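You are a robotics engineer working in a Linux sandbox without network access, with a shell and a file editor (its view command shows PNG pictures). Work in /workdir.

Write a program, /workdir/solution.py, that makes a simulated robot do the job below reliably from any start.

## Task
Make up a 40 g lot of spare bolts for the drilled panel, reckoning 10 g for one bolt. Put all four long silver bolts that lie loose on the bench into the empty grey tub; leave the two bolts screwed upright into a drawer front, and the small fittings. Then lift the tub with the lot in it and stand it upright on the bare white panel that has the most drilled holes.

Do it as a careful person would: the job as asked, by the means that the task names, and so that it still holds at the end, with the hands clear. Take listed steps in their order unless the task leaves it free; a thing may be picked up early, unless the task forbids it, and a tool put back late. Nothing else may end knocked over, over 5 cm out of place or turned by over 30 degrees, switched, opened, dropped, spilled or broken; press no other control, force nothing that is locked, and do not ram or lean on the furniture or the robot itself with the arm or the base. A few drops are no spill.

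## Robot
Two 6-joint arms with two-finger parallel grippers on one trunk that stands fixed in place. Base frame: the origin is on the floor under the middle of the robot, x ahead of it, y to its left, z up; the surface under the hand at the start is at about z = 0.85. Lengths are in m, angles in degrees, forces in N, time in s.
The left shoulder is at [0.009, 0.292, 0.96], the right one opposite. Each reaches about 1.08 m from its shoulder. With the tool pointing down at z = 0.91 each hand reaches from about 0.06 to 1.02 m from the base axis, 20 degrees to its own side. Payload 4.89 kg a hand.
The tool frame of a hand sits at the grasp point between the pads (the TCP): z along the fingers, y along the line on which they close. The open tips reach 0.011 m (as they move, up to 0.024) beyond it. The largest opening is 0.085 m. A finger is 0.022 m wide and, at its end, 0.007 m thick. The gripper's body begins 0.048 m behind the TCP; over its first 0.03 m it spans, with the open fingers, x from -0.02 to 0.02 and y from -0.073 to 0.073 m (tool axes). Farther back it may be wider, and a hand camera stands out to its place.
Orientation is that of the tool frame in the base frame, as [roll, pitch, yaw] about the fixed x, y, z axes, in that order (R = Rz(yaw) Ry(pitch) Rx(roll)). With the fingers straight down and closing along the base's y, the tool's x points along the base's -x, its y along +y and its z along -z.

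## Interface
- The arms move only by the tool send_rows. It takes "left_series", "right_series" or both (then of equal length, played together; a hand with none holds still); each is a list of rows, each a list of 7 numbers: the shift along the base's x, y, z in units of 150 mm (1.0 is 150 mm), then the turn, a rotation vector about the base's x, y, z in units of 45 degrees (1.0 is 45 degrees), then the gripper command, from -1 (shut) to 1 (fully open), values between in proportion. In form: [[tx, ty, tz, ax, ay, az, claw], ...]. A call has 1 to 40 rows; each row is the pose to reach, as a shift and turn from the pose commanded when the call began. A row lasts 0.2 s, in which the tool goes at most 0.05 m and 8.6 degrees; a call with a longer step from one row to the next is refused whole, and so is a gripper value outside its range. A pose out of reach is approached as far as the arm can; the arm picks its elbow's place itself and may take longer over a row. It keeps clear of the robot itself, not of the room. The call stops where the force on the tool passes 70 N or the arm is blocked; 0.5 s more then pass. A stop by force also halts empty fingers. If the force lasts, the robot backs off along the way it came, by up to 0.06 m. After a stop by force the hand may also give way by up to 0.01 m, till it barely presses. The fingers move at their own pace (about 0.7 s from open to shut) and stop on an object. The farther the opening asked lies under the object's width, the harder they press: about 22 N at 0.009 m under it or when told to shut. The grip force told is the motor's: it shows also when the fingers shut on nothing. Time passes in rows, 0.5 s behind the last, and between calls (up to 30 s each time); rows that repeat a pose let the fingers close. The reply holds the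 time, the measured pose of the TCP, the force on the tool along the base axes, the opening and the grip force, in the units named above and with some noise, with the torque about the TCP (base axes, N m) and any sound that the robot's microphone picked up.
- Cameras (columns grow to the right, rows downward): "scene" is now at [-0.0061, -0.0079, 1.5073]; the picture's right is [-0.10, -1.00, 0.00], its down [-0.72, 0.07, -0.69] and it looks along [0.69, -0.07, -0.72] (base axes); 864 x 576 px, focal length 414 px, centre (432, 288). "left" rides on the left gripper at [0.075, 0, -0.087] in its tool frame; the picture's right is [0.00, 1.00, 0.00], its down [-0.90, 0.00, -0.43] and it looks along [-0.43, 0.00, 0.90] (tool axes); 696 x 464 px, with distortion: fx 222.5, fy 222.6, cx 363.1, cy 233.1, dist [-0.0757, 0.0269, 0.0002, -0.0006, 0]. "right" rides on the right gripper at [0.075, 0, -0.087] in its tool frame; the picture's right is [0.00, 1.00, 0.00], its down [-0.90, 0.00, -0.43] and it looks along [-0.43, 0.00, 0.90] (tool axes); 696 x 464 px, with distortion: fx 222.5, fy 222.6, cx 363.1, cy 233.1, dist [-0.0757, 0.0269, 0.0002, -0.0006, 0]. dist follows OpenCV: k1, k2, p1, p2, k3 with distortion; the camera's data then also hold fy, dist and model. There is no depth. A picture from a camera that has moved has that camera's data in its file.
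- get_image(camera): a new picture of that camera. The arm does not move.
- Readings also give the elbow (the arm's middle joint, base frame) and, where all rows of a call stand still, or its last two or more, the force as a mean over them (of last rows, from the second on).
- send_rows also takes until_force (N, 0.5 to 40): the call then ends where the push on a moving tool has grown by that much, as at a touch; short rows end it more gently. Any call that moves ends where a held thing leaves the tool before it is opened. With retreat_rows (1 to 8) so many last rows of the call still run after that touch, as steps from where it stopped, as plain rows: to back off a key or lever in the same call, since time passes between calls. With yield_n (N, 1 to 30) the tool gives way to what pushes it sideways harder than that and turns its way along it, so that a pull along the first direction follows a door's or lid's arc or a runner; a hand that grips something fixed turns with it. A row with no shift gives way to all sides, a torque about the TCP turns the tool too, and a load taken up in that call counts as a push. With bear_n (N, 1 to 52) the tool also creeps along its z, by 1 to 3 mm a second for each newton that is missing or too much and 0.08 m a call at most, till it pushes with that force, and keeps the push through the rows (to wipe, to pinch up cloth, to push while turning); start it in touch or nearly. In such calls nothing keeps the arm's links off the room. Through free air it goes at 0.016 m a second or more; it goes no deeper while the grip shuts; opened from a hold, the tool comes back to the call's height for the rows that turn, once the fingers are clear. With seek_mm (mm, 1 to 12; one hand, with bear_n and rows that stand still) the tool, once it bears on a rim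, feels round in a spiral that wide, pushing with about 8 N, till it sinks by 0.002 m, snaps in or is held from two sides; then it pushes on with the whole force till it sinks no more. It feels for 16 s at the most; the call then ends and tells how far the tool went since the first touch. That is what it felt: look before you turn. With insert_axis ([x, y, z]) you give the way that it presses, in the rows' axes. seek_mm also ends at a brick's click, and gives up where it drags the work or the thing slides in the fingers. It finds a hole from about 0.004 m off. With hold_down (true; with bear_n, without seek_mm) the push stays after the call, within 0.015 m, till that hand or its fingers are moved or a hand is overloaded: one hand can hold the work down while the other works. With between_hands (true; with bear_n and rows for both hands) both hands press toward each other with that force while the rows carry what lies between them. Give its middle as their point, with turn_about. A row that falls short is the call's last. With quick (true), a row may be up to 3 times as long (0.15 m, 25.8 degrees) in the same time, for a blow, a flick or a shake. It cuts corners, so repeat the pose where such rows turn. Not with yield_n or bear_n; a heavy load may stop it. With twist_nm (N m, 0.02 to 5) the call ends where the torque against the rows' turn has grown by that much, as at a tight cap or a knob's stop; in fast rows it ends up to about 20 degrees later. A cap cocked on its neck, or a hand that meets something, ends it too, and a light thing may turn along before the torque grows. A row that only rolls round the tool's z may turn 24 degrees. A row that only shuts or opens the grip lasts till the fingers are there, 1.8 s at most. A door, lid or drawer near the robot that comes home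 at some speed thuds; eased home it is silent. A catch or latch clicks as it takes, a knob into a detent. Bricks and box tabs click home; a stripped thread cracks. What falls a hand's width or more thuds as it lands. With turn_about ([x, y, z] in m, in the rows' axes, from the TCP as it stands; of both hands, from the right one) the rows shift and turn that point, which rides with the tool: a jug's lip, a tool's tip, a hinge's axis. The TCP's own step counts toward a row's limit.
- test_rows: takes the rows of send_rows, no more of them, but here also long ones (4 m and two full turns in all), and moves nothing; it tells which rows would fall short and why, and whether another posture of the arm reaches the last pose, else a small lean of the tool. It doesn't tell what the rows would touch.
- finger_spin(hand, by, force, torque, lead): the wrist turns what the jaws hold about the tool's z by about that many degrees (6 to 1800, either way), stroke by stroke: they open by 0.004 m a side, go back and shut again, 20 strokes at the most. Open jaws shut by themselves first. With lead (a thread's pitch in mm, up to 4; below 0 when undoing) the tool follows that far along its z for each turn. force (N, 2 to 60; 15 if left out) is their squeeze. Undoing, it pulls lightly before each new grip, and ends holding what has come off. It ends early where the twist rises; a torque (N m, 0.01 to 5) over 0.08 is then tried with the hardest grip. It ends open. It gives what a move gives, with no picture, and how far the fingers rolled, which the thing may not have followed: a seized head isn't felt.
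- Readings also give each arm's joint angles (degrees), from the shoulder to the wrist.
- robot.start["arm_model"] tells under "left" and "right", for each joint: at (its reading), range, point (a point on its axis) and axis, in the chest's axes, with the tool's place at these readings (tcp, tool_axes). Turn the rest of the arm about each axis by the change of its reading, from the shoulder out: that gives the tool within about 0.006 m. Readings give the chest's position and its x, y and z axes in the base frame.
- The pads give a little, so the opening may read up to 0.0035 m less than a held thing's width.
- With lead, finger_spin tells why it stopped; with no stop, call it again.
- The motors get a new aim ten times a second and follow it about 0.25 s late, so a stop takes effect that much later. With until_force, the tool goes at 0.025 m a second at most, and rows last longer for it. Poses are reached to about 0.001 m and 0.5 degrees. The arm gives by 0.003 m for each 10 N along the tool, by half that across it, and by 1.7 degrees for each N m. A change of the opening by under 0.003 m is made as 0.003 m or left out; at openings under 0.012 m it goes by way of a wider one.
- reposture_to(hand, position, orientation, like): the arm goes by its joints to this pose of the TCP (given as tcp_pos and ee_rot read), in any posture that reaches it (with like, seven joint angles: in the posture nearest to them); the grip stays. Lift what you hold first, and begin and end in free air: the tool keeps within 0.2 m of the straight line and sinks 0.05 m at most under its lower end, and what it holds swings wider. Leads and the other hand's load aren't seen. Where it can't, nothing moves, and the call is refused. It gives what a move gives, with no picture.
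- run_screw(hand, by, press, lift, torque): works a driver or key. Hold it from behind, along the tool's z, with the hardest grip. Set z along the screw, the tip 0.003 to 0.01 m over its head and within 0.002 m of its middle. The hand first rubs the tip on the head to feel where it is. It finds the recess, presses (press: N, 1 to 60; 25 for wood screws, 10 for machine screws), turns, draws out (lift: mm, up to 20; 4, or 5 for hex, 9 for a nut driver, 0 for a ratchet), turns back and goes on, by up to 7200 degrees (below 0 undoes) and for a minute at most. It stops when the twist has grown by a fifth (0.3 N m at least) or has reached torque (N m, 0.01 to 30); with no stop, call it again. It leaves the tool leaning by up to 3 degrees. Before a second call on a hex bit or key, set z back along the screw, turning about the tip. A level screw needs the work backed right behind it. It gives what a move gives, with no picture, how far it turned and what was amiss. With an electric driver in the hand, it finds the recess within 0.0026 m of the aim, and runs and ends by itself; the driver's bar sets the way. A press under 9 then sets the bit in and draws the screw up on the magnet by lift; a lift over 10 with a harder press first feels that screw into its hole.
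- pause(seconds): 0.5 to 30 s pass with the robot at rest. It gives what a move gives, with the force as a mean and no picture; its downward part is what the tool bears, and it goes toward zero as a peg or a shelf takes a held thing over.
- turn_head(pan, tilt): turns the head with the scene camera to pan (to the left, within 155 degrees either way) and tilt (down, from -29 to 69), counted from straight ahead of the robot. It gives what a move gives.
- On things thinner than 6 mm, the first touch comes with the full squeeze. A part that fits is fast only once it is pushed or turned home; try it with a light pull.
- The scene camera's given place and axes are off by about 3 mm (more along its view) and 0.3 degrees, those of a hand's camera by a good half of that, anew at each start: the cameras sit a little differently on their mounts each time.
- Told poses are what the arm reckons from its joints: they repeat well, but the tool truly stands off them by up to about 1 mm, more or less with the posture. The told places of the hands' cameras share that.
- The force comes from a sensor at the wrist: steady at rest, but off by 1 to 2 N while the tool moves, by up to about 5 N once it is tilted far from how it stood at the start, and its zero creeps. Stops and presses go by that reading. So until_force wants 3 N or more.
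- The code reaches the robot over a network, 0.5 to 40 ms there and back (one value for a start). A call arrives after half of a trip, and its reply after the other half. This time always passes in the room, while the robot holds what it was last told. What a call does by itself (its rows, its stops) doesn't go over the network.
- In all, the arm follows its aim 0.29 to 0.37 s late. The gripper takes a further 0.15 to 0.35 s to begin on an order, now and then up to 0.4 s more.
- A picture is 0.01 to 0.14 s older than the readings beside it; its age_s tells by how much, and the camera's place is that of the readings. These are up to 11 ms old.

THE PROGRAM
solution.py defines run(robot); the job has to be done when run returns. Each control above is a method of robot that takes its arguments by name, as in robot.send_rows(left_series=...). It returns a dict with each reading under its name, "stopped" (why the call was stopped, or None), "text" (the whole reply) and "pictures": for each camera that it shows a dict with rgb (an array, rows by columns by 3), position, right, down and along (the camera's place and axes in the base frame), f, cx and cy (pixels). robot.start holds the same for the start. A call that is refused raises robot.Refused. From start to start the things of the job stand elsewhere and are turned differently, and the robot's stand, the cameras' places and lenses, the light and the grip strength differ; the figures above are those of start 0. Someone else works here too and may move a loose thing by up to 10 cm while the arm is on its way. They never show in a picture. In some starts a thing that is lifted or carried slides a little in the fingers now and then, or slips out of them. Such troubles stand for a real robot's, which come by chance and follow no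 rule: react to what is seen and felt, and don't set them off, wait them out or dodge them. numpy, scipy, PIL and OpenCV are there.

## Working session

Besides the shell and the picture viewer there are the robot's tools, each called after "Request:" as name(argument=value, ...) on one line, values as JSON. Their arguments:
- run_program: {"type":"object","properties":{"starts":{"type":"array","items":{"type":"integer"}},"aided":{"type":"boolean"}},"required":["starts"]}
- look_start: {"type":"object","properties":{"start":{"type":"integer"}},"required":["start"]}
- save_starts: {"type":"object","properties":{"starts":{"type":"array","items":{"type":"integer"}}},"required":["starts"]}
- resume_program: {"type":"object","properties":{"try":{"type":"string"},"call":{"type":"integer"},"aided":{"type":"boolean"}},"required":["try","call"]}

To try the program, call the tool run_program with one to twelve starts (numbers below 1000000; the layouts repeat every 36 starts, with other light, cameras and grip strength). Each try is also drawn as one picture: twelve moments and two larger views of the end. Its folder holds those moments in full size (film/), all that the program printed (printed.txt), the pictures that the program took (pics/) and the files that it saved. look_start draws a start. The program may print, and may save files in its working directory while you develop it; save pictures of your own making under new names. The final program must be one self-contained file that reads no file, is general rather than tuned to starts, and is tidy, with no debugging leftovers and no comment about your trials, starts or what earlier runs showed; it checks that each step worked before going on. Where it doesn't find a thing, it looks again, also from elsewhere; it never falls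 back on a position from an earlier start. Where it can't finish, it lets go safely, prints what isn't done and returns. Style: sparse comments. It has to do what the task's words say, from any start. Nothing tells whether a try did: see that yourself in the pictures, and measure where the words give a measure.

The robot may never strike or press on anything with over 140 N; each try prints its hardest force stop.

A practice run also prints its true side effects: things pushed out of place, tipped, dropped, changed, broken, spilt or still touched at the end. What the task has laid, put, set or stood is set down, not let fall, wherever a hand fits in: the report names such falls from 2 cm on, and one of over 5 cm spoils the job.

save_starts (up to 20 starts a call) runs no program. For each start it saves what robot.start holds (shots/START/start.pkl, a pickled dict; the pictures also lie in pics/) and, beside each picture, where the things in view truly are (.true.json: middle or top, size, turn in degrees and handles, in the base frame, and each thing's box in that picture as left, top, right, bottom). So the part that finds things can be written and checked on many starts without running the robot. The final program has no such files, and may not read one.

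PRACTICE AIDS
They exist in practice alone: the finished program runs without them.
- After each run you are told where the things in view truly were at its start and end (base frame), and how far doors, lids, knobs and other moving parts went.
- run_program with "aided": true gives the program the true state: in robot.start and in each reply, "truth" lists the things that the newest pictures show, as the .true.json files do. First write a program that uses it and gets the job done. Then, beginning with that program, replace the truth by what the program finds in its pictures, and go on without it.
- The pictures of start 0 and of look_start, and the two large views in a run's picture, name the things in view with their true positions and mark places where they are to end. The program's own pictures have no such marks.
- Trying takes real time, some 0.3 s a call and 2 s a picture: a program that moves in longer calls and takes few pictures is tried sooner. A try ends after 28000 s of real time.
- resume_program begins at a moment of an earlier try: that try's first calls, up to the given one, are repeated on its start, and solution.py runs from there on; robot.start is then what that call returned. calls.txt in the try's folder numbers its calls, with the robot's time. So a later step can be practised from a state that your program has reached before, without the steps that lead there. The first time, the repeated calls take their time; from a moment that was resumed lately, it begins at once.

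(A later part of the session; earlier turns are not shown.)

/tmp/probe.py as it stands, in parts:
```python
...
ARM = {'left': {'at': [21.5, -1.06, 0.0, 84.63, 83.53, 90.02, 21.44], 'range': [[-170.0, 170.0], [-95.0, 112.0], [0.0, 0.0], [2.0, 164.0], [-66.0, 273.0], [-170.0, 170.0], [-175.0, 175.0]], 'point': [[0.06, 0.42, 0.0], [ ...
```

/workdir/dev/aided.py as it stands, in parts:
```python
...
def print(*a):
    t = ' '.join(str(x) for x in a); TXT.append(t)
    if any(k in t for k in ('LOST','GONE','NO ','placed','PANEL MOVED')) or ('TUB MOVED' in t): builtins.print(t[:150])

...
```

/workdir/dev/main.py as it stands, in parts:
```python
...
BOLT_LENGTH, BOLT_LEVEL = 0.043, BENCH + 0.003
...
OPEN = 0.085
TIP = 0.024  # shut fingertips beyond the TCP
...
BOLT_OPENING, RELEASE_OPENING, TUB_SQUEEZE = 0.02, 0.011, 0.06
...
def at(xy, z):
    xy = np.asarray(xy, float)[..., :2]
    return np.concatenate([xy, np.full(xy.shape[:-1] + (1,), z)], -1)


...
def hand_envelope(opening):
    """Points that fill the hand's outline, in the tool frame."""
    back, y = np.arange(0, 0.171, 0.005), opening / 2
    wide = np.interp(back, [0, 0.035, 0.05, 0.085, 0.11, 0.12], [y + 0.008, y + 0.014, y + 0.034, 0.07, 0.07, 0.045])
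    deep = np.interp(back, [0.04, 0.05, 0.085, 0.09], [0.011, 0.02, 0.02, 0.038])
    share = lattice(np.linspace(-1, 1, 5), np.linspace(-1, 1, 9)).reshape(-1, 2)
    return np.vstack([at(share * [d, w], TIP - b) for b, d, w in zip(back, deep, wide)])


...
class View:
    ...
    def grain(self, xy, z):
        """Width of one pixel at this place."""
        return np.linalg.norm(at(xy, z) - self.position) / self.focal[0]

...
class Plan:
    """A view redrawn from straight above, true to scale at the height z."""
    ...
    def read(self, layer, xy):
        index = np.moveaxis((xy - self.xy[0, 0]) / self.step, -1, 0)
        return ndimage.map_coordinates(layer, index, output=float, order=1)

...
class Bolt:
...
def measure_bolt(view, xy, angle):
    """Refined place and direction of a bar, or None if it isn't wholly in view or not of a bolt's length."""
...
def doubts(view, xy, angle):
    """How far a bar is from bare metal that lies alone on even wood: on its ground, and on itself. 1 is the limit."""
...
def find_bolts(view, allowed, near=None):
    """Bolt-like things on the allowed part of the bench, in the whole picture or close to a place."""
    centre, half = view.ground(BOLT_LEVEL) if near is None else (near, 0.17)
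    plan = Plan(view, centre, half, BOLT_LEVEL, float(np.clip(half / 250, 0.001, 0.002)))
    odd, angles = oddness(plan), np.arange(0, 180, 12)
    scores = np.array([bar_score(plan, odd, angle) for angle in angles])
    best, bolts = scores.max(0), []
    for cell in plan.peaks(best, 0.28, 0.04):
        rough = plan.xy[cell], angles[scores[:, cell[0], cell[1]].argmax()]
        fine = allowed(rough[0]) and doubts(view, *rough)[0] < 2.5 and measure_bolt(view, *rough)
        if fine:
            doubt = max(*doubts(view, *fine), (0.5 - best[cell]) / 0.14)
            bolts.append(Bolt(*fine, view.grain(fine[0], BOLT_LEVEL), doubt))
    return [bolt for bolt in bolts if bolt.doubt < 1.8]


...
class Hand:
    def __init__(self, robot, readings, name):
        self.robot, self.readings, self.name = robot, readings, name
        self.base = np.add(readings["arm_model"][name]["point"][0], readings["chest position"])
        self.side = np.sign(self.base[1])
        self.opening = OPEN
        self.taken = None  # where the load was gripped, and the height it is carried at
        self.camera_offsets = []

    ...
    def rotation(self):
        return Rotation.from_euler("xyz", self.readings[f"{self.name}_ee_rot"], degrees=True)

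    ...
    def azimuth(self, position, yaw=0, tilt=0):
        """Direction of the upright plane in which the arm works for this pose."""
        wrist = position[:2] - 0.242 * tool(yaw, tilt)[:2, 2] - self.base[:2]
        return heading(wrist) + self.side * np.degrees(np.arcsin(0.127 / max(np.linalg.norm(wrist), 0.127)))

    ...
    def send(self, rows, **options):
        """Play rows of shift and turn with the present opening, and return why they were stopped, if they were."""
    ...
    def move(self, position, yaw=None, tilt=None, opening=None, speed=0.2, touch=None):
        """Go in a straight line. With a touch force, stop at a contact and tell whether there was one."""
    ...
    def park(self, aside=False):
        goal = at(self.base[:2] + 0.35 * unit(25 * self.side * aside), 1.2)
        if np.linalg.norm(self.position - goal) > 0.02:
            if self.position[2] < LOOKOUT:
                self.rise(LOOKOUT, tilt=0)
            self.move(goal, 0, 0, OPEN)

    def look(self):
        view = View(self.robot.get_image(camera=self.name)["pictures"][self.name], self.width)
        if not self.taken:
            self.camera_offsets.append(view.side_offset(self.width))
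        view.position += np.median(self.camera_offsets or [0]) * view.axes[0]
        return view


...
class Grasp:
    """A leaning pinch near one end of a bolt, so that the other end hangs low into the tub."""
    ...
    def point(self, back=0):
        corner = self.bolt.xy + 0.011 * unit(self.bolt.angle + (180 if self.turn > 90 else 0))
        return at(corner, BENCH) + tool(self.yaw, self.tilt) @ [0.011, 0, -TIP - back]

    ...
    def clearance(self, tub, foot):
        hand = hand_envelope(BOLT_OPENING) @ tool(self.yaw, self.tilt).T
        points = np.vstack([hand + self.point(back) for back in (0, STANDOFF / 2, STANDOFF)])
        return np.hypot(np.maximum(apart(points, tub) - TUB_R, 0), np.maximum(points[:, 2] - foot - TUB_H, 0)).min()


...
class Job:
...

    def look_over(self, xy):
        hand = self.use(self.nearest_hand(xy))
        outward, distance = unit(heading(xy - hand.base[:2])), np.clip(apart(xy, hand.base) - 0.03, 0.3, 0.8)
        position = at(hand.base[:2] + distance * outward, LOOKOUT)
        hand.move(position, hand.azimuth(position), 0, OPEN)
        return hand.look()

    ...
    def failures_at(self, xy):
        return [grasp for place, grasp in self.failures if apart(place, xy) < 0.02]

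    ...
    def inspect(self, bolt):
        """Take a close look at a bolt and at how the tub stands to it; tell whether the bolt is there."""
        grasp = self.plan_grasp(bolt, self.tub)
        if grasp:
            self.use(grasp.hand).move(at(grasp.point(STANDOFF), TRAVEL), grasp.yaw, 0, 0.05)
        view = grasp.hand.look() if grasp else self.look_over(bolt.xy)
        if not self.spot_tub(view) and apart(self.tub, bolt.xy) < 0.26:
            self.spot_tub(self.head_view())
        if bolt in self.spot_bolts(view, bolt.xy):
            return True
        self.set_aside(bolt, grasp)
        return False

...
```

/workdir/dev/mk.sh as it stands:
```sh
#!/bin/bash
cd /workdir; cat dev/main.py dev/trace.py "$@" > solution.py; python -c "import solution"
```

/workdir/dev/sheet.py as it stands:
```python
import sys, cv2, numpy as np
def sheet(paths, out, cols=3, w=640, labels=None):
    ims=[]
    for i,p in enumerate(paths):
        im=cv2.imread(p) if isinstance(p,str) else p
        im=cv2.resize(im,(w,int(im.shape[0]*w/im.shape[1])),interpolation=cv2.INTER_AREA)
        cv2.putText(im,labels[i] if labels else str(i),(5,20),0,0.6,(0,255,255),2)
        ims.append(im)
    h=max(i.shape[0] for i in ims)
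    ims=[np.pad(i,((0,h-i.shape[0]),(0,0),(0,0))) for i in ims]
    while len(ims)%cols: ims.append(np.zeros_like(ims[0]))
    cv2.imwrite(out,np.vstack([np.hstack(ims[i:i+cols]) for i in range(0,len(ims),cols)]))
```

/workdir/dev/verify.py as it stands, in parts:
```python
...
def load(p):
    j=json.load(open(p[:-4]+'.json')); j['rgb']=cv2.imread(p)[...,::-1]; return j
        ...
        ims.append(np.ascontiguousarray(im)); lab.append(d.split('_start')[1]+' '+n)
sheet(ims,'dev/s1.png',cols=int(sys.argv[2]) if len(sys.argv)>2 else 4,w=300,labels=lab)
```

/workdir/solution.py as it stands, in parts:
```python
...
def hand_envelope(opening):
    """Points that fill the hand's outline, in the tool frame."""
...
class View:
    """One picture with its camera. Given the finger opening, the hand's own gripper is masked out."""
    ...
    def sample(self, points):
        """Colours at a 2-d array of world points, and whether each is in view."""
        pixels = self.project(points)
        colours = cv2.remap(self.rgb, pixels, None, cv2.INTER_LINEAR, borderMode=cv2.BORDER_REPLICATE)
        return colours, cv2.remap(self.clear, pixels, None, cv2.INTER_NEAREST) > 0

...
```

```bash
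cd /workdir && sed -n 44,100p runs/018_start62/log.txt | cut -c1-250; echo; tail -22 runs/018_start62/log.txt | cut -c1-220; echo; sed -n 86,100p runs/018_start64/log.txt | cut -c1-250
```

```text
#27 picture left centre_over_tub
   spot_tub: True [0.4085, 0.6679] 0.85 err[-0.5, -0.1] yaw177.0 tilt0
   floor change 158
   tub_has_gained: True sure0 likely1
#28 50.6 left n12  P[0.3403, 0.6183, 1.0102] R[179.8, 0.0, -142.6] F[-0.2, 1.1, -0.5] w0.0504 J[-58.1, -22.5, 0.0, 127.3, 104.9, 90.2, -20.7]  
#29 picture left inspect
   spot_tub: True [0.4085, 0.6679] 0.85 err[-0.5, -0.1] yaw177.0 tilt0
   spot_bolts: ['[0.3104, 0.5911] a55 d0.30 err[-0.6, 0.1] yaw-35.0 tilt90']
   inspect: True
#30 52.6 left n4  P[0.3416, 0.6171, 0.9901] R[-179.9, -25.0, -145.1] F[0.1, 1.0, -1.6] w0.0204 J[-52.6, -4.7, 0.0, 114.6, 86.0, 97.2, -16.1]  
#31 55.3 left n2 5 P[0.3409, 0.617, 0.9397] R[-179.8, -25.0, -145.1] F[0.5, 1.1, -1.1] w0.0204 J[-52.6, -1.7, 0.0, 119.8, 94.2, 97.2, -16.1]  
#32 picture left take_bolt
   spot_tub: False [0.4085, 0.6679] 0.85 err[-0.5, -0.1] yaw177.0 tilt0
   spot_bolts: ['[0.3105, 0.5912] a55 d0.30 err[-0.5, 0.2] yaw-35.0 tilt90']
#33 59.0 left n2 5 P[0.3165, 0.6002, 0.8884] R[-179.9, -25.0, -145.0] F[0.4, 0.9, -1.6] w0.0204 J[-53.9, -1.4, 0.0, 128.6, 103.4, 97.8, -17.3]  
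#34 60.2 left n1 4 P[0.3168, 0.6003, 0.8812] R[-179.8, -24.7, -145.1] F[0.1, 0.6, -0.9] w0.0204 J[-54.0, -0.8, 0.0, 129.3, 104.9, 97.7, -17.4] stopped in row 1 (left hand): the force on the tool changed by as much as was asked; the commanded pose now
   !! take_bolt: Mishap('the fingers did not get down to the bench')
#35 61.3 left n2  P[0.3169, 0.6005, 0.8815] R[-179.9, -24.9, -145.1] F[0.1, 0.9, -1.1] w0.0204 J[-53.9, -0.7, 0.0, 129.1, 104.7, 97.7, -17.3]  
#36 63.3 left n7  P[0.3169, 0.6004, 1.01] R[-179.9, -25.1, -145.1] F[0.0, 0.8, -2.1] w0.0204 J[-53.8, -10.0, 0.0, 116.1, 82.2, 97.8, -17.2]  
#37 64.4 right n2  P[0.3774, -0.5685, 1.2] R[-179.5, 0.0, 180.0] F[0.5, 0.0, 0.0] w0.0852 J[-47.3, -22.0, 0.0, 99.1, 77.5, 90.3, -47.4]  
#38 65.2 right n1  P[0.3774, -0.5686, 1.2] R[179.8, 0.2, -180.0] F[0.3, -0.4, -0.3] w0.0852 J[-47.7, -21.9, 0.0, 99.0, 77.1, 89.8, -47.7]  
#39 66.7 left n4  P[0.3168, 0.6006, 1.0599] R[179.8, -0.2, -144.9] F[0.3, 0.2, -0.8] w0.0204 J[-60.2, -29.0, 0.0, 123.3, 94.2, 90.2, -25.1]  
#40 68.8 left n7  P[0.4096, 0.4199, 1.2004] R[179.8, 0.4, 180.0] F[-0.5, 0.5, -1.0] w0.0852 J[-22.5, -22.3, 0.0, 99.3, 77.5, 90.0, -22.5]  
#41 70.2 right n4  P[0.4098, -0.4194, 1.1999] R[-179.8, 0.0, 180.0] F[-0.3, 0.1, -0.3] w0.0852 J[-22.3, -22.0, 0.0, 99.1, 77.2, 90.2, -22.3]  
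#42 picture scene search
   spot_tub: True [0.3985, 0.6635] 0.85 err[-10.5, -4.5] yaw177.0 tilt0
   spot_panel: True [0.8433, 0.3077] a6 h7 err[-16.7, -1.3] yaw6.0 tilt0
   spot_bolts: ['[0.5101, 0.3969] a135 d0.41 err[-11.9, -0.1] yaw-135.0 tilt90', '[0.633, 0.4023] a-7 d0.45 err[-13.0, -1.7] yaw-95.0 tilt90', '[0.3014, 0.5874] a55 d0.38 err[-9.6, -3.6] yaw-35.0 tilt90']
   search: True
   recover: sure1 likely0
#43 76.7 right n4  P[0.3768, -0.5677, 1.2003] R[179.7, 0.0, -179.9] F[0.6, 0.3, 0.2] w0.0852 J[-47.7, -21.9, 0.0, 98.9, 76.8, 89.8, -47.8]  
#44 78.9 left n8  P[0.3066, 0.5912, 1.0599] R[179.9, -0.4, -120.6] F[-0.1, 0.3, 0.2] w0.0852 J[-61.2, -31.3, 0.0, 124.3, 92.6, 90.1, -1.8]  
#45 picture left look_over
   spot_tub: True [0.3985, 0.6635] 0.85 err[-10.5, -4.5] yaw177.0 tilt0
   spot_bolts: ['[0.3104, 0.5921] a53 d0.38 err[-0.6, 1.1] yaw-35.0 tilt90']
   inspect: True
#46 80.6 left n1  P[0.3066, 0.5912, 1.0599] R[-179.9, 0.1, -120.1] F[0.2, 0.2, -0.5] w0.0852 J[-61.4, -31.7, 0.0, 124.6, 93.0, 89.9, -1.5]  
#47 82.8 left n8  P[0.4099, 0.4198, 1.2] R[179.6, -0.1, 179.6] F[-0.4, 0.1, -0.7] w0.0852 J[-22.2, -21.9, 0.0, 99.0, 77.2, 90.4, -22.6]  
#48 84.3 right n4  P[0.4101, -0.4203, 1.2] R[-179.9, -0.2, -179.9] F[0.1, -0.7, -0.5] w0.0852 J[-22.4, -21.8, 0.0, 98.9, 77.0, 90.2, -22.5]  
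#49 picture scene search
   spot_tub: True [0.3985, 0.6635] 0.85 err[-10.5, -4.5] yaw177.0 tilt0
   spot_panel: True [0.8432, 0.3077] a6 h7 err[-16.8, -1.3] yaw6.0 tilt0
   spot_bolts: ['[0.5095, 0.3973] a135 d0.41 err[-12.5, 0.3] yaw-135.0 tilt90', '[0.6329, 0.4018] a-7 d0.41 err[-13.1, -2.2] yaw-95.0 tilt90', '[0.3104, 0.5921] a53 d0.36 err[-0.6, 1.1] yaw-35.0 tilt90']
   search: True
#50 90.1 right n4  P[0.3769, -0.5683, 1.2001] R[179.7, 0.0, -179.9] F[0.6, -0.1, -0.2] w0.0852 J[-47.8, -21.9, 0.0, 98.9, 76.8, 89.8, -47.8]  
#51 92.9 left n11  P[0.3981, 0.6636, 0.9903] R[-179.8, -0.3, -126.5] F[0.1, 0.2, 0.1] w0.0852 J[-54.7, -9.2, 0.0, 121.2, 111.7, 89.8, -1.1]  
#52 picture left centre_over_tub
   spot_tub: True [0.409, 0.668] 0.85 err[0.0, -0.0] yaw177.0 tilt0
#53 94.1 left n1  P[0.4101, 0.6676, 0.9891] R[-179.8, 0.2, -127.4] F[-0.5, 0.3, 0.1] w0.0852 J[-53.6, -7.5, 0.0, 120.1, 112.7, 89.8, -1.0]  
#54 picture left centre_over_tub
   spot_tub: True [0.4088, 0.668] 0.85 err[-0.2, -0.0] yaw177.0 tilt0
#55 98.0 left n2 5 P[0.4084, 0.668, 0.9155] R[179.7, 0.2, -127.4] F[-0.8, 0.3, 0.0] w0.0852 J[-53.5, -1.8, 0.0, 127.3, 125.8, 90.3, -0.9]  
#56 99.5 left n2  P[0.4084, 0.6679, 0.9157] R[179.7, 0.3, -127.4] F[-0.5, 0.1, 0.3] w0.0744 J[-53.6, -1.9, 0.0, 127.4, 125.7, 90.2, -1.0]  
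#57 100.8 left n3  P[0.4082, 0.6682, 0.9568] R[-179.8, 0.1, -127.4] F[-0.5, 0.5, -1.3] w0.0744 J[-53.9, -5.5, 0.0, 123.6, 118.2, 89.8, -1.3]  
#58 102.6 left n6  P[0.4602, 0.5802, 0.9571] R[-179.9, 0.2, -140.8] F[0.0, 0.5, -0.5] w0.0744 J[-40.0, -5.0, 0.0, 123.1, 118.3, 89.9, -0.8]  
#59 105.2 left n2 4 P[0.4602, 0.5801, 0.9157] R[180.0, 0.3, -140.8] F[0.5, 0.4, 1.2] w0.0744 J[-40.0, -1.4, 0.0, 126.9, 125.7, 89.9, -0.8] stopped in row 2 (left hand): the force on the tool changed by as much as was asked; the commanded pose now lie
#60 106.7 left n2  P[0.4602, 0.5801, 0.9157] R[-179.9, 0.2, -140.8] F[0.1, 0.7, 0.0] w0.0852 J[-40.0, -1.4, 0.0, 126.9, 125.7, 89.9, -0.8]  

#129 235.5 left n15  P[0.4615, 0.5803, 0.989] R[179.7, 0.1, -140.9] F[-0.4, -0.1, -0.2] w0.0852 J[-39.6, -6.9, 0.0, 119.5, 112.8, 90.3, -0.5]  
#130 picture left centre_over_tub
   spot_tub: True [0.4603, 0.5811] 0.85 err[-0.7, 0.1] yaw164.0 tilt0
#131 239.5 left n2 5 P[0.4604, 0.5808, 0.9154] R[-179.8, 0.1, -140.9] F[-0.3, 0.0, -0.3] w0.0852 J[-40.1, -1.3, 0.0, 126.8, 125.5, 89.8, -1.0]  
#132 240.9 left n2  P[0.4604, 0.5808, 0.9155] R[-179.8, 0.1, -140.9] F[-0.4, 0.3, 0.3] w0.0744 J[-40.1, -1.3, 0.0, 126.8, 125.5, 89.8, -1.0]  
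#133 242.2 left n3  P[0.4603, 0.5808, 0.9573] R[179.7, 0.1, -140.9] F[-0.6, 0.3, -1.2] w0.0744 J[-39.8, -4.8, 0.0, 122.9, 118.1, 90.3, -0.7]  
#134 247.7 left n20  P[0.7788, 0.3635, 0.9566] R[-179.8, -0.1, -171.1] F[-0.1, 0.3, -1.5] w0.0744 J[-6.3, 33.4, 0.0, 73.8, 107.2, 89.8, 2.6]  
#135 249.4 left n5  P[0.8593, 0.3074, 0.9572] R[-179.9, 0.3, -178.9] F[-0.6, 0.4, -1.1] w0.0744 J[-1.6, 46.1, 0.0, 52.0, 98.5, 89.9, -0.5]  
#136 picture left place_tub
   spot_panel: True [0.8592, 0.3077] a6 h2 err[-0.8, -1.3] yaw6.0 tilt0
#137 252.2 left n1 4 P[0.8597, 0.3075, 0.9304] R[-179.9, 0.4, -178.9] F[-0.1, 0.3, 0.9] w0.0744 J[-1.6, 47.0, 0.0, 54.6, 101.9, 89.9, -0.5] stopped in row 1 (left hand): the force on the tool changed by as much as was as
#138 253.7 left n2  P[0.8596, 0.3075, 0.9303] R[179.7, 0.1, -178.9] F[-0.2, 0.3, -0.1] w0.0852 J[-1.5, 47.2, 0.0, 54.1, 101.3, 90.3, -0.4]  
#139 255.2 left n4  P[0.8595, 0.3075, 0.9949] R[-179.8, 0.4, -178.9] F[-0.2, 0.0, -0.9] w0.0852 J[-1.6, 45.5, 0.0, 47.7, 93.5, 89.8, -0.5]  
#140 257.1 left n2  P[0.83, 0.3061, 1.0304] R[-179.9, 0.3, -178.9] F[-0.4, 0.4, -0.5] w0.0852 J[-1.5, 40.0, 0.0, 52.0, 92.4, 89.9, -0.4]  
#141 picture left place_tub
   spot_tub: True [0.8585, 0.3077] 0.865 err[-1.5, -0.3] yaw126.0 tilt0
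   spot_panel: True [0.8592, 0.3077] a6 h2 err[-0.8, -1.3] yaw6.0 tilt0
   place_tub: True
#142 259.2 left n2  P[0.83, 0.3063, 1.0597] R[179.7, 0.1, -178.9] F[-0.1, 0.7, -0.8] w0.0852 J[-1.4, 40.3, 0.0, 47.1, 87.5, 90.3, -0.3]  
#143 262.2 left n12  P[0.4095, 0.4196, 1.1996] R[-179.7, -0.2, 180.0] F[-0.1, -0.1, -0.7] w0.0852 J[-22.6, -21.8, 0.0, 98.9, 76.8, 89.8, -22.5]  
#144 263.7 right n4  P[0.4097, -0.4196, 1.1997] R[-179.9, -0.2, -179.9] F[-0.3, -0.4, 0.6] w0.0852 J[-22.3, -21.9, 0.0, 99.0, 77.0, 90.2, -22.4]  
cpu 37.882861014999996

#54 picture left centre_over_tub
   spot_tub: True [0.6247, 0.226] 0.85 err[-1.3, 1.0] yaw-50.0 tilt0
   floor change 393
   tub_has_gained: True sure1 likely1
#55 92.9 left n3  P[0.6425, 0.2834, 1.0606] R[179.9, 0.1, -106.3] F[-0.1, 0.2, -0.3] w0.0851 J[0.3, 13.3, 0.0, 87.1, 100.3, 90.1, 74.0]  
#56 95.8 left n11  P[0.3776, 0.5666, 1.1998] R[-179.9, 0.0, -180.0] F[-0.1, -0.3, 0.2] w0.0851 J[-47.4, -21.9, 0.0, 99.0, 77.0, 89.9, -47.5]  
#57 99.8 right n12  P[0.6634, -0.229, 1.0608] R[-179.8, -0.1, -174.1] F[-0.5, -0.1, 0.1] w0.0851 J[5.4, 18.1, 0.0, 80.8, 98.8, 90.2, -0.5]  
#58 picture right look_over
   spot_tub: False [0.6247, 0.226] 0.85 err[-1.3, 1.0] yaw-50.0 tilt0
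   spot_bolts: []
   inspect: False
#59 101.8 left n4  P[0.4105, 0.4197, 1.2004] R[179.8, -0.2, 180.0] F[0.1, 0.2, 0.4] w0.0851 J[-22.2, -21.7, 0.0, 98.8, 76.9, 90.3, -22.2]  
#60 105.1 right n9  P[0.4103, -0.42, 1.1992] R[180.0, 0.1, -179.8] F[0.1, 0.3, -0.2] w0.0851 J[-22.5, -22.0, 0.0, 99.2, 77.3, 90.0, -22.7]  
#61 picture scene search
   spot_tub: True [0.6247, 0.226] 0.85 err[-1.3, 1.0] yaw-50.0 tilt0
```

```bash
cd /workdir && grep -h -o "take_bolt: [a-z]* turn[-0-9]* tilt[0-9]* gap[0-9.]*" runs/*/log.txt | awk '{print $5, $4}' | sort | head -20; grep -l "did not get down" runs/*/log.txt runs/*/printed.txt; sed -n 100,112p runs/018_start64/log.txt | cut -c1-260; ls runs/018_start64/pics | grep png | tr '\n' ' '
cat dev/main.py > /tmp/probe.py && cat >> /tmp/probe.py <<'EOF'


def run(robot):
    readings = dict(robot.start)
    readings.setdefault("arm_model", ARM)
    h = Hand(robot, readings, "left")
    h.opening = BOLT_OPENING
    for k in range(12):
        h.send([[0, 0, -0.001 / 0.15, 0, 0, 0]] * 3)
        print(h.position, readings["left_force"], readings["left_moment"])
        if readings["left_force"][2] > 8:
            break
    robot.get_image(camera="scene")
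    robot.get_image(camera="left")
EOF
python - <<'EOF'
import pickle,glob,json
p=sorted(glob.glob('/workdir/shots/*/start.pkl'))[0]
s=pickle.load(open(p,'rb'))
open('/tmp/probe.py','a').write('\nARM = '+repr(json.loads(json.dumps(s['arm_model'])))+'\n')
EOF
cp /tmp/probe.py solution.py; sed -n 30,36p runs/018_start62/calls.txt
```

```text
gap0.006 tilt35
gap0.007 tilt35
gap0.008 tilt45
gap0.010 tilt35
gap0.010 tilt35
gap0.010 tilt35
gap0.010 tilt35
gap0.011 tilt35
gap0.014 tilt45
gap0.016 tilt35
gap0.017 tilt35
gap0.018 tilt35
gap0.020 tilt35
gap0.021 tilt35
gap0.026 tilt35
gap0.026 tilt35
gap0.028 tilt35
gap0.030 tilt35
gap0.030 tilt35
gap0.031 tilt35
runs/018_start62/log.txt
runs/018_start62/printed.txt
   spot_tub: True [0.6247, 0.226] 0.85 err[-1.3, 1.0] yaw-50.0 tilt0
   spot_panel: True [0.8544, -0.3366] a108 h6 err[-4.6, -2.6] yaw-71.0 tilt0
   spot_bolts: ['[0.6896, -0.2251] a133 d0.43 err[-2.4, -4.1] yaw-140.0 tilt90']
   search: True
#62 111.5 left n4  P[0.3768, 0.568, 1.2] R[-179.8, -0.1, 180.0] F[-0.1, -0.2, -0.2] w0.0851 J[-47.6, -21.9, 0.0, 98.9, 76.8, 89.9, -47.6]  
#63 114.0 right n9  P[0.661, -0.2338, 1.0598] R[179.8, -0.1, -174.4] F[-0.1, 0.4, -0.1] w0.0851 J[4.8, 17.5, 0.0, 81.8, 99.2, 89.8, -0.8]  
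#64 picture right look_over
   spot_tub: False [0.6247, 0.226] 0.85 err[-1.3, 1.0] yaw-50.0 tilt0
   spot_bolts: ['[0.6909, -0.2192] a131 d0.43 err[-1.1, 1.8] yaw-140.0 tilt90']
   inspect: True
#65 115.9 left n4  P[0.4102, 0.4194, 1.2001] R[179.8, 0.0, -180.0] F[-0.5, 0.0, 0.4] w0.0851 J[-22.3, -21.9, 0.0, 98.9, 77.1, 90.2, -22.2]  
#66 116.8 right n1  P[0.6607, -0.2345, 1.0609] R[-179.8, -0.1, -174.4] F[-0.3, 0.3, 0.0] w0.0851 J[4.9, 17.5, 0.0, 81.7, 99.1, 90.2, -0.6]  
#67 119.3 right n9  P[0.4101, -0.4197, 1.1997] R[179.7, 0.2, 179.8] F[-0.1, 0.3, 0.1] w0.0851 J[-22.6, -22.0, 0.0, 99.1, 77.1, 89.7, -22.4]  
000_left.png 000_right.png 000_scene.png 003_scene.png 007_left.png 009_left.png 013_left.png 017_left.png 026_left.png 028_left.png 031_left.png 037_left.png 039_left.png 042_left.png 046_left.png 055_left.png 057_left.png 060_left.png 064_left.png 067_left.png 072_right.png 076_scene.png 080_right.png 085_scene.png 089_left.png 091_left.png 102_left.png 104_left.png 109_right.png 113_right.png 121_right.png 123_right.png 131_left.png 135_scene.png 137_scene.png 140_scene.png 144_left.png 147_left.png 149_left.png 150_scene.png 153_left.png 161_left.png 163_left.png 165_left.png 170_left.png 172_left.png 176_scene.png 179_right.png 181_right.png 188_right.png 194_right.png 30 52.6 s send_rows
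31 55.3 s send_rows
32 55.3 s get_image
33 59.0 s send_rows
34 60.2 s send_rows
35 61.3 s send_rows
36 63.3 s send_rows
```

Request:
resume_program(try="runs/018_start62", call=33, aided=true)

```text
start 62: the program ran to its end; ended at 74 s after 14 calls; force stops 0; side effects: glue jar is still touched; picture: runs/019_start62/film.png
truly, at the start (base frame, m): spare cam bolt middle [0.522, 0.397, 0.853], turned -135.0 degrees; glue tub middle [0.409, 0.668, 0.893], turned 177.0 degrees; spare cam bolt middle [0.646, 0.404, 0.853], turned -95.0 degrees; spare cam bolt middle [0.311, 0.591, 0.853], turned -35.0 degrees; spare cam bolt middle [0.338, 0.723, 0.853], turned -135.0 degrees; drilled panel middle [0.86, 0.309, 0.857], turned 6.0 degrees
truly, at the end (base frame, m): spare cam bolt middle [0.522, 0.397, 0.853], turned -135.0 degrees; spare cam bolt middle [0.646, 0.404, 0.853], turned -95.0 degrees; spare cam bolt middle [0.311, 0.591, 0.853], turned -35.0 degrees; drilled panel middle [0.86, 0.309, 0.857], turned 6.0 degrees; right bench drawer middle [0.449, 0.619, 0.729], slid to 0.0 (shut 0.0, open 0.38); runner screw middle [0.332, 0.898, 0.86], turned -46.0 degrees; drawer knob middle [0.602, 0.694, 0.871], turned -44.0 degrees; plain drawer front middle [0.602, 0.694, 0.856], turned -44.0 degrees; drawer runner middle [0.332, 0.899, 0.867], turned -46.0 degrees; runner side panel middle [0.346, 0.912, 0.856], turned -46.0 degrees; inspection sticker middle [0.642, 0.592, 0.862], turned -38.0 degrees
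truly, parts that move: side panel runner roller turns from 0 (shut) to 360 (open) degrees: 0 at the start, 0 to 0 on the way, 0 at the end; right bench drawer slides from 0 (shut) to 380 (open) mm: 0 at the start, 0 to 0 on the way, 0 at the end; screwdriver bit turns from 0 (shut) to 360 (open) degrees: 0 at the start, 0 to 0 on the way, 0 at the end; clutch collar turns from 0 (shut) to 315 (open) degrees: 315 at the start, 315 to 315 on the way, 315 at the end
[0.3166 0.6002 0.8872] [0.3, 0.7, -1.4] [-0.13, 0.16, 0.03]
[0.3167 0.6002 0.8861] [0.7, 0.8, -1.4] [-0.13, 0.2, 0.03]
[0.3166 0.6004 0.8852] [0.5, 0.9, -1.3] [-0.16, 0.16, 0.03]
[0.3167 0.6001 0.8842] [0.3, 1.1, -1.2] [-0.18, 0.12, 0.06]
[0.3165 0.6002 0.8832] [0.3, 1.2, -1.6] [-0.2, 0.14, 0.08]
[0.3167 0.6002 0.8821] [0.2, 1.5, -1.9] [-0.23, 0.15, 0.1]
[0.3165 0.6003 0.8817] [0.2, 1.4, -0.6] [-0.19, 0.08, 0.07]
[0.3166 0.6003 0.8813] [0.0, 1.6, 0.6] [-0.16, -0.04, 0.1]
[0.3171 0.6005 0.8804] [-0.5, 0.9, 2.2] [-0.03, -0.2, 0.07]
[0.3171 0.6005 0.8801] [0.2, 0.9, 3.5] [0.05, -0.24, 0.05]
[0.3174 0.6007 0.8797] [-0.4, 1.1, 4.6] [0.06, -0.36, 0.07]
[0.3176 0.6008 0.8792] [-0.1, 0.7, 6.2] [0.18, -0.45, 0.03]
```

```bash
cd /workdir && cp dev/final_v1.py solution.py && md5sum solution.py
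```

```text
d8e66de39688808cffcbb4915d1822ab  solution.py
```

```bash
cd /workdir && cat dev/main.py > /tmp/probe.py && cat >> /tmp/probe.py <<'EOF'


def run(robot):
    import pickle
    readings = dict(robot.start)
    h, r = Hand(robot, readings, "left"), Hand(robot, readings, "right")
    r.park(aside=True)
    out = []
    robot.turn_head(pan=15, tilt=5)
    for yaw in (-75, 15, -165):
        h.move(np.array([0.33, 0.09, 1.36]), yaw, 0, BOLT_OPENING)
        p = robot.get_image(camera="scene")["pictures"]["scene"]
        out.append((p, h.position, h.rotation.as_matrix()))
    pickle.dump(out, open("hand.pkl", "wb"))
EOF
cp /tmp/probe.py solution.py
```

```text
(no output)
```

Request:
run_program(starts=[0], aided=true)

```text
start 0: the program ran to its end; ended at 16 s after 9 calls; force stops 0; side effects: none; picture: runs/020_start0/film.png
truly, at the start (base frame, m): spare cam bolt middle [0.6, -0.138, 0.853], turned 180.0 degrees; glue tub middle [0.674, -0.115, 0.893], turned -8.0 degrees; spare cam bolt middle [0.692, -0.221, 0.853], turned -140.0 degrees; spare cam bolt middle [0.588, 0.148, 0.853], turned -80.0 degrees; spare cam bolt middle [0.7, 0.222, 0.853], turned 180.0 degrees; drilled panel middle [0.75, -0.428, 0.857], turned 107.0 degrees
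truly, at the end (base frame, m): spare cam bolt middle [0.6, -0.138, 0.853], turned 180.0 degrees; glue tub middle [0.674, -0.115, 0.893], turned -8.0 degrees; spare cam bolt middle [0.588, 0.148, 0.853], turned -80.0 degrees; drilled panel middle [0.75, -0.428, 0.857], turned 107.0 degrees
```

```bash
cd /workdir && cp dev/final_v1.py solution.py && ls runs/020_start0 && cat > dev/handfit.py <<'EOF'
import sys,pickle; sys.path.insert(0,'dev')
import numpy as np, cv2, main as M
from sheet import sheet
M.View.wood_tones=lambda s:(0,0)
ims=[]
for (p,pos,R),ax in zip(pickle.load(open('runs/020_start0/hand.pkl','rb')),(0,1,1)):
    v=M.View(p)
    a=np.arange(-0.12,0.12,0.0004); b=np.arange(-0.26,0.04,0.0004)
    A,B=np.meshgrid(a,b)
    L=np.zeros(A.shape+(3,)); L[...,ax]=A; L[...,2]=B
    im=v.sample(L@R.T+pos)[0]
    im=np.ascontiguousarray((255*(np.clip(im,0,255)/255)**0.6).astype(np.uint8)[...,::-1])
    for t in np.arange(-0.1,0.101,0.02):
        x=int((t+0.12)/0.0004); cv2.line(im,(x,0),(x,len(b)),(0,200,0),1); cv2.putText(im,f'{t*1000:.0f}',(x-10,len(b)-5),0,0.4,(0,0,255),1)
    for t in np.arange(-0.24,0.03,0.02):
        y=int((t+0.26)/0.0004); cv2.line(im,(0,y),(len(a),y),(0,200,0),1); cv2.putText(im,f'{t*1000:.0f}',(0,y),0,0.4,(0,0,255),1)
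    for q in M.hand_envelope(0.02):
        cv2.circle(im,(int((q[ax]+0.12)/0.0004),int((q[2]+0.26)/0.0004)),1,(0,0,255),-1)
    print(np.round((v.position-pos)@R,3))
    ims.append(im)
sheet(ims,'dev/s1.png',cols=3,w=600)
EOF
python dev/handfit.py
```

```text
calls.txt
film
film.png
hand.pkl
pics
printed.txt
solution.py
[ 0.02  -0.333 -0.212]
[ 0.333  0.022 -0.213]
[-0.333 -0.02  -0.212]
```

View /workdir/dev/s1.png

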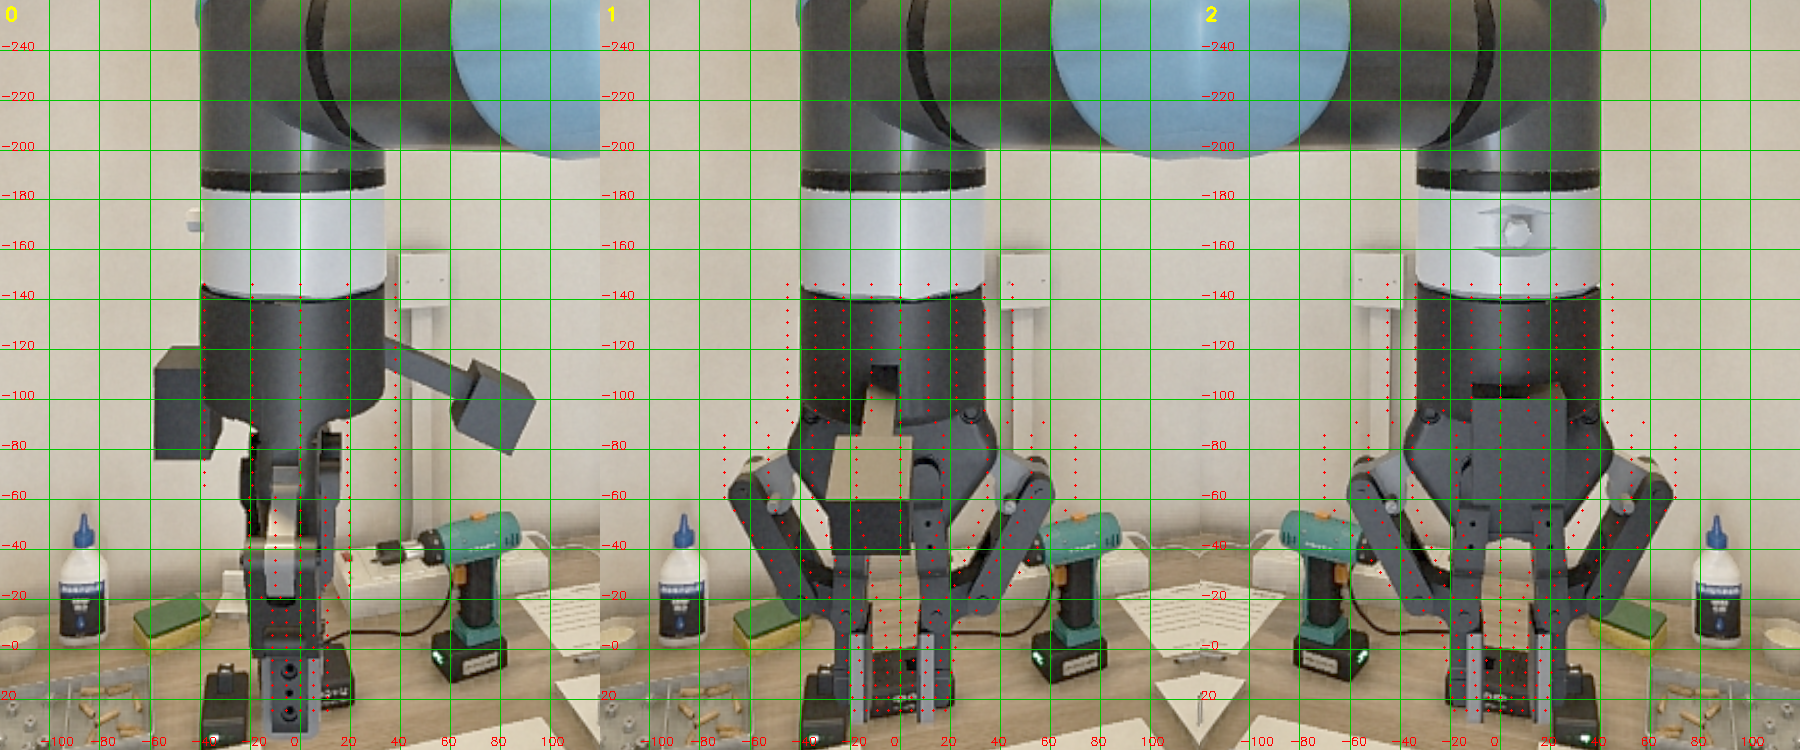

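```bash
cd /workdir && python - <<'EOF'
s=open('dev/main.py').read()
a="""    return np.vstack([at(share * [d, w], TIP - b) for b, d, w in zip(back, deep, wide)])
"""
b="""    body = [at(share * [d, w], TIP - b) for b, d, w in zip(back, deep, wide)]
    box = [at(share * [0.01, 0.017] - [0.047, 0], z) for z in np.arange(-0.125, -0.079, 0.005)]  # opposite the camera
    return np.vstack(body + box)
"""
assert s.count(a)==1
open('dev/main.py','w').write(s.replace(a,b))
EOF
awk 'length>120' dev/main.py; python - <<'EOF'
import sys,json; sys.path.insert(0,'/workdir/dev')
import numpy as np, cv2, main as M
from sheet import sheet
g=M.Grasp(None,M.Bolt(np.array([0.3105,0.5912]),35,0,0),0,25)
g=M.Grasp(None,M.Bolt(np.array([0.3105,0.5912]),55,0,0),-20,25)
print('clearance of the grasp that touched',g.point(),g.clearance(np.array([0.4085,0.6679]),0.85))
def load(p):
    j=json.load(open(p[:-4]+'.json')); j['rgb']=cv2.imread(p)[...,::-1]; return j
ims=[]
for n in ('072','080'):
    v=M.View(load(f'/workdir/runs/018_start64/pics/{n}_right.png'),0.085)
    xy=np.array([0.692,-0.221])
    print(n,[(b.xy.round(3),round(b.angle),round(b.doubt,2)) for b in M.find_bolts(v,lambda xy:True,xy)], M.measure_bolt(v,xy,130), M.doubts(v,xy,130))
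    ims.append(np.ascontiguousarray(v.rgb[...,::-1]).astype(np.uint8))
    pl=M.Plan(v,xy,0.06,M.BOLT_LEVEL,0.0003); ims.append(np.ascontiguousarray(pl.rgb[...,::-1]).astype(np.uint8))
sheet(ims,'/workdir/dev/s1.png',cols=4,w=420)
EOF
grep -n "spot_bolts" runs/018_start64/log.txt | head -3 | cut -c1-400
```

```text
clearance of the grasp that touched [0.31695142 0.60031016 0.87640019] 0.0
072 [] (array([ 0.68941436, -0.21860138]), 129) (np.float64(1.7596798283713206), np.float64(-0.5022983551025388))
080 [(array([ 0.691, -0.219]), 129, np.float64(1.71))] (array([ 0.69080972, -0.21873574]), 129) (np.float64(1.672364047595433), np.float64(-1.1763253893171033))
6:   spot_bolts: ['[0.5968, -0.1413] a89 d0.42 err[-3.2, -3.3] yaw180.0 tilt90', '[0.5822, 0.1452] a11 d0.60 err[-5.8, -2.8] yaw-80.0 tilt90', '[0.6897, -0.2251] a133 d0.41 err[-2.3, -4.1] yaw-140.0 tilt90']
20:   spot_bolts: ['[0.5851, 0.1478] a9 d0.60 err[-2.9, -0.2] yaw-80.0 tilt90']
26:   spot_bolts: ['[0.5852, 0.1472] a11 d0.54 err[-2.8, -0.8] yaw-80.0 tilt90']
```

View /workdir/dev/s1.png

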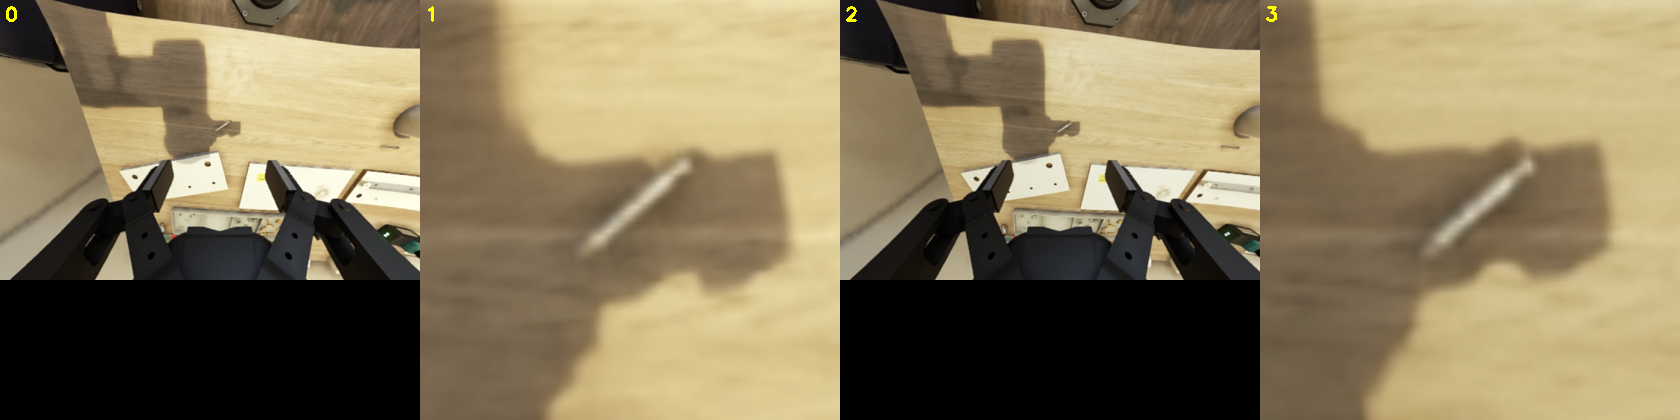

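```bash
cd /workdir && python - <<'EOF'
s=open('dev/main.py').read()
def rep(a,b):
    global s
    assert s.count(a)==1,(a,s.count(a))
    s=s.replace(a,b)
rep("""            doubt = max(*doubts(view, *fine), (0.5 - best[cell]) / 0.14)
            bolts.append(Bolt(*fine, view.grain(fine[0], BOLT_LEVEL), doubt))
    return [bolt for bolt in bolts if bolt.doubt < 1.8]
""","""            ground, metal = doubts(view, *fine)
            unlike = max(metal, (0.5 - best[cell]) / 0.14)
            if unlike < 1.8:
                bolts.append(Bolt(*fine, view.grain(fine[0], BOLT_LEVEL), max(ground, unlike)))
    return bolts
""")
rep("""    def look_over(self, xy):
""","""    def look_over(self, xy, twist=0):
""")
rep("""        hand.move(position, hand.azimuth(position), 0, OPEN)
""","""        hand.move(position, hand.azimuth(position) + twist, 0, OPEN)
""")
rep("""        view = grasp.hand.look() if grasp else self.look_over(bolt.xy)
""","""        twist = (0, 70, -70)[len(self.failures_at(bolt.xy)) % 3]  # a new look casts another shadow
        view = grasp.hand.look() if grasp else self.look_over(bolt.xy, twist)
""")
open('dev/main.py','w').write(s)
EOF
awk 'length>120' dev/main.py; python - <<'EOF'
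import sys,json; sys.path.insert(0,'/workdir/dev')
import numpy as np, cv2, main as M
def load(p):
    j=json.load(open(p[:-4]+'.json')); j['rgb']=cv2.imread(p)[...,::-1]; return j
for n in ('072','080'):
    v=M.View(load(f'/workdir/runs/018_start64/pics/{n}_right.png'),0.085)
    xy=np.array([0.692,-0.221])
    print(n,[(b.xy.round(3),round(b.angle),round(b.doubt,2)) for b in M.find_bolts(v,lambda xy:True,xy)])
EOF
grep -n "shift_tub\|inspect: False" runs/01[23]*/log.txt | head -20; dev/mk.sh
```

```text
072 [(array([ 0.689, -0.218]), 129, np.float64(1.88))]
080 [(array([ 0.691, -0.219]), 129, np.float64(1.71))]
runs/012_start42/log.txt:285:   shift_tub: True [0.6194, 0.1619]
runs/013_start49/log.txt:44:   shift_tub: True [0.5602, 0.4406]
```

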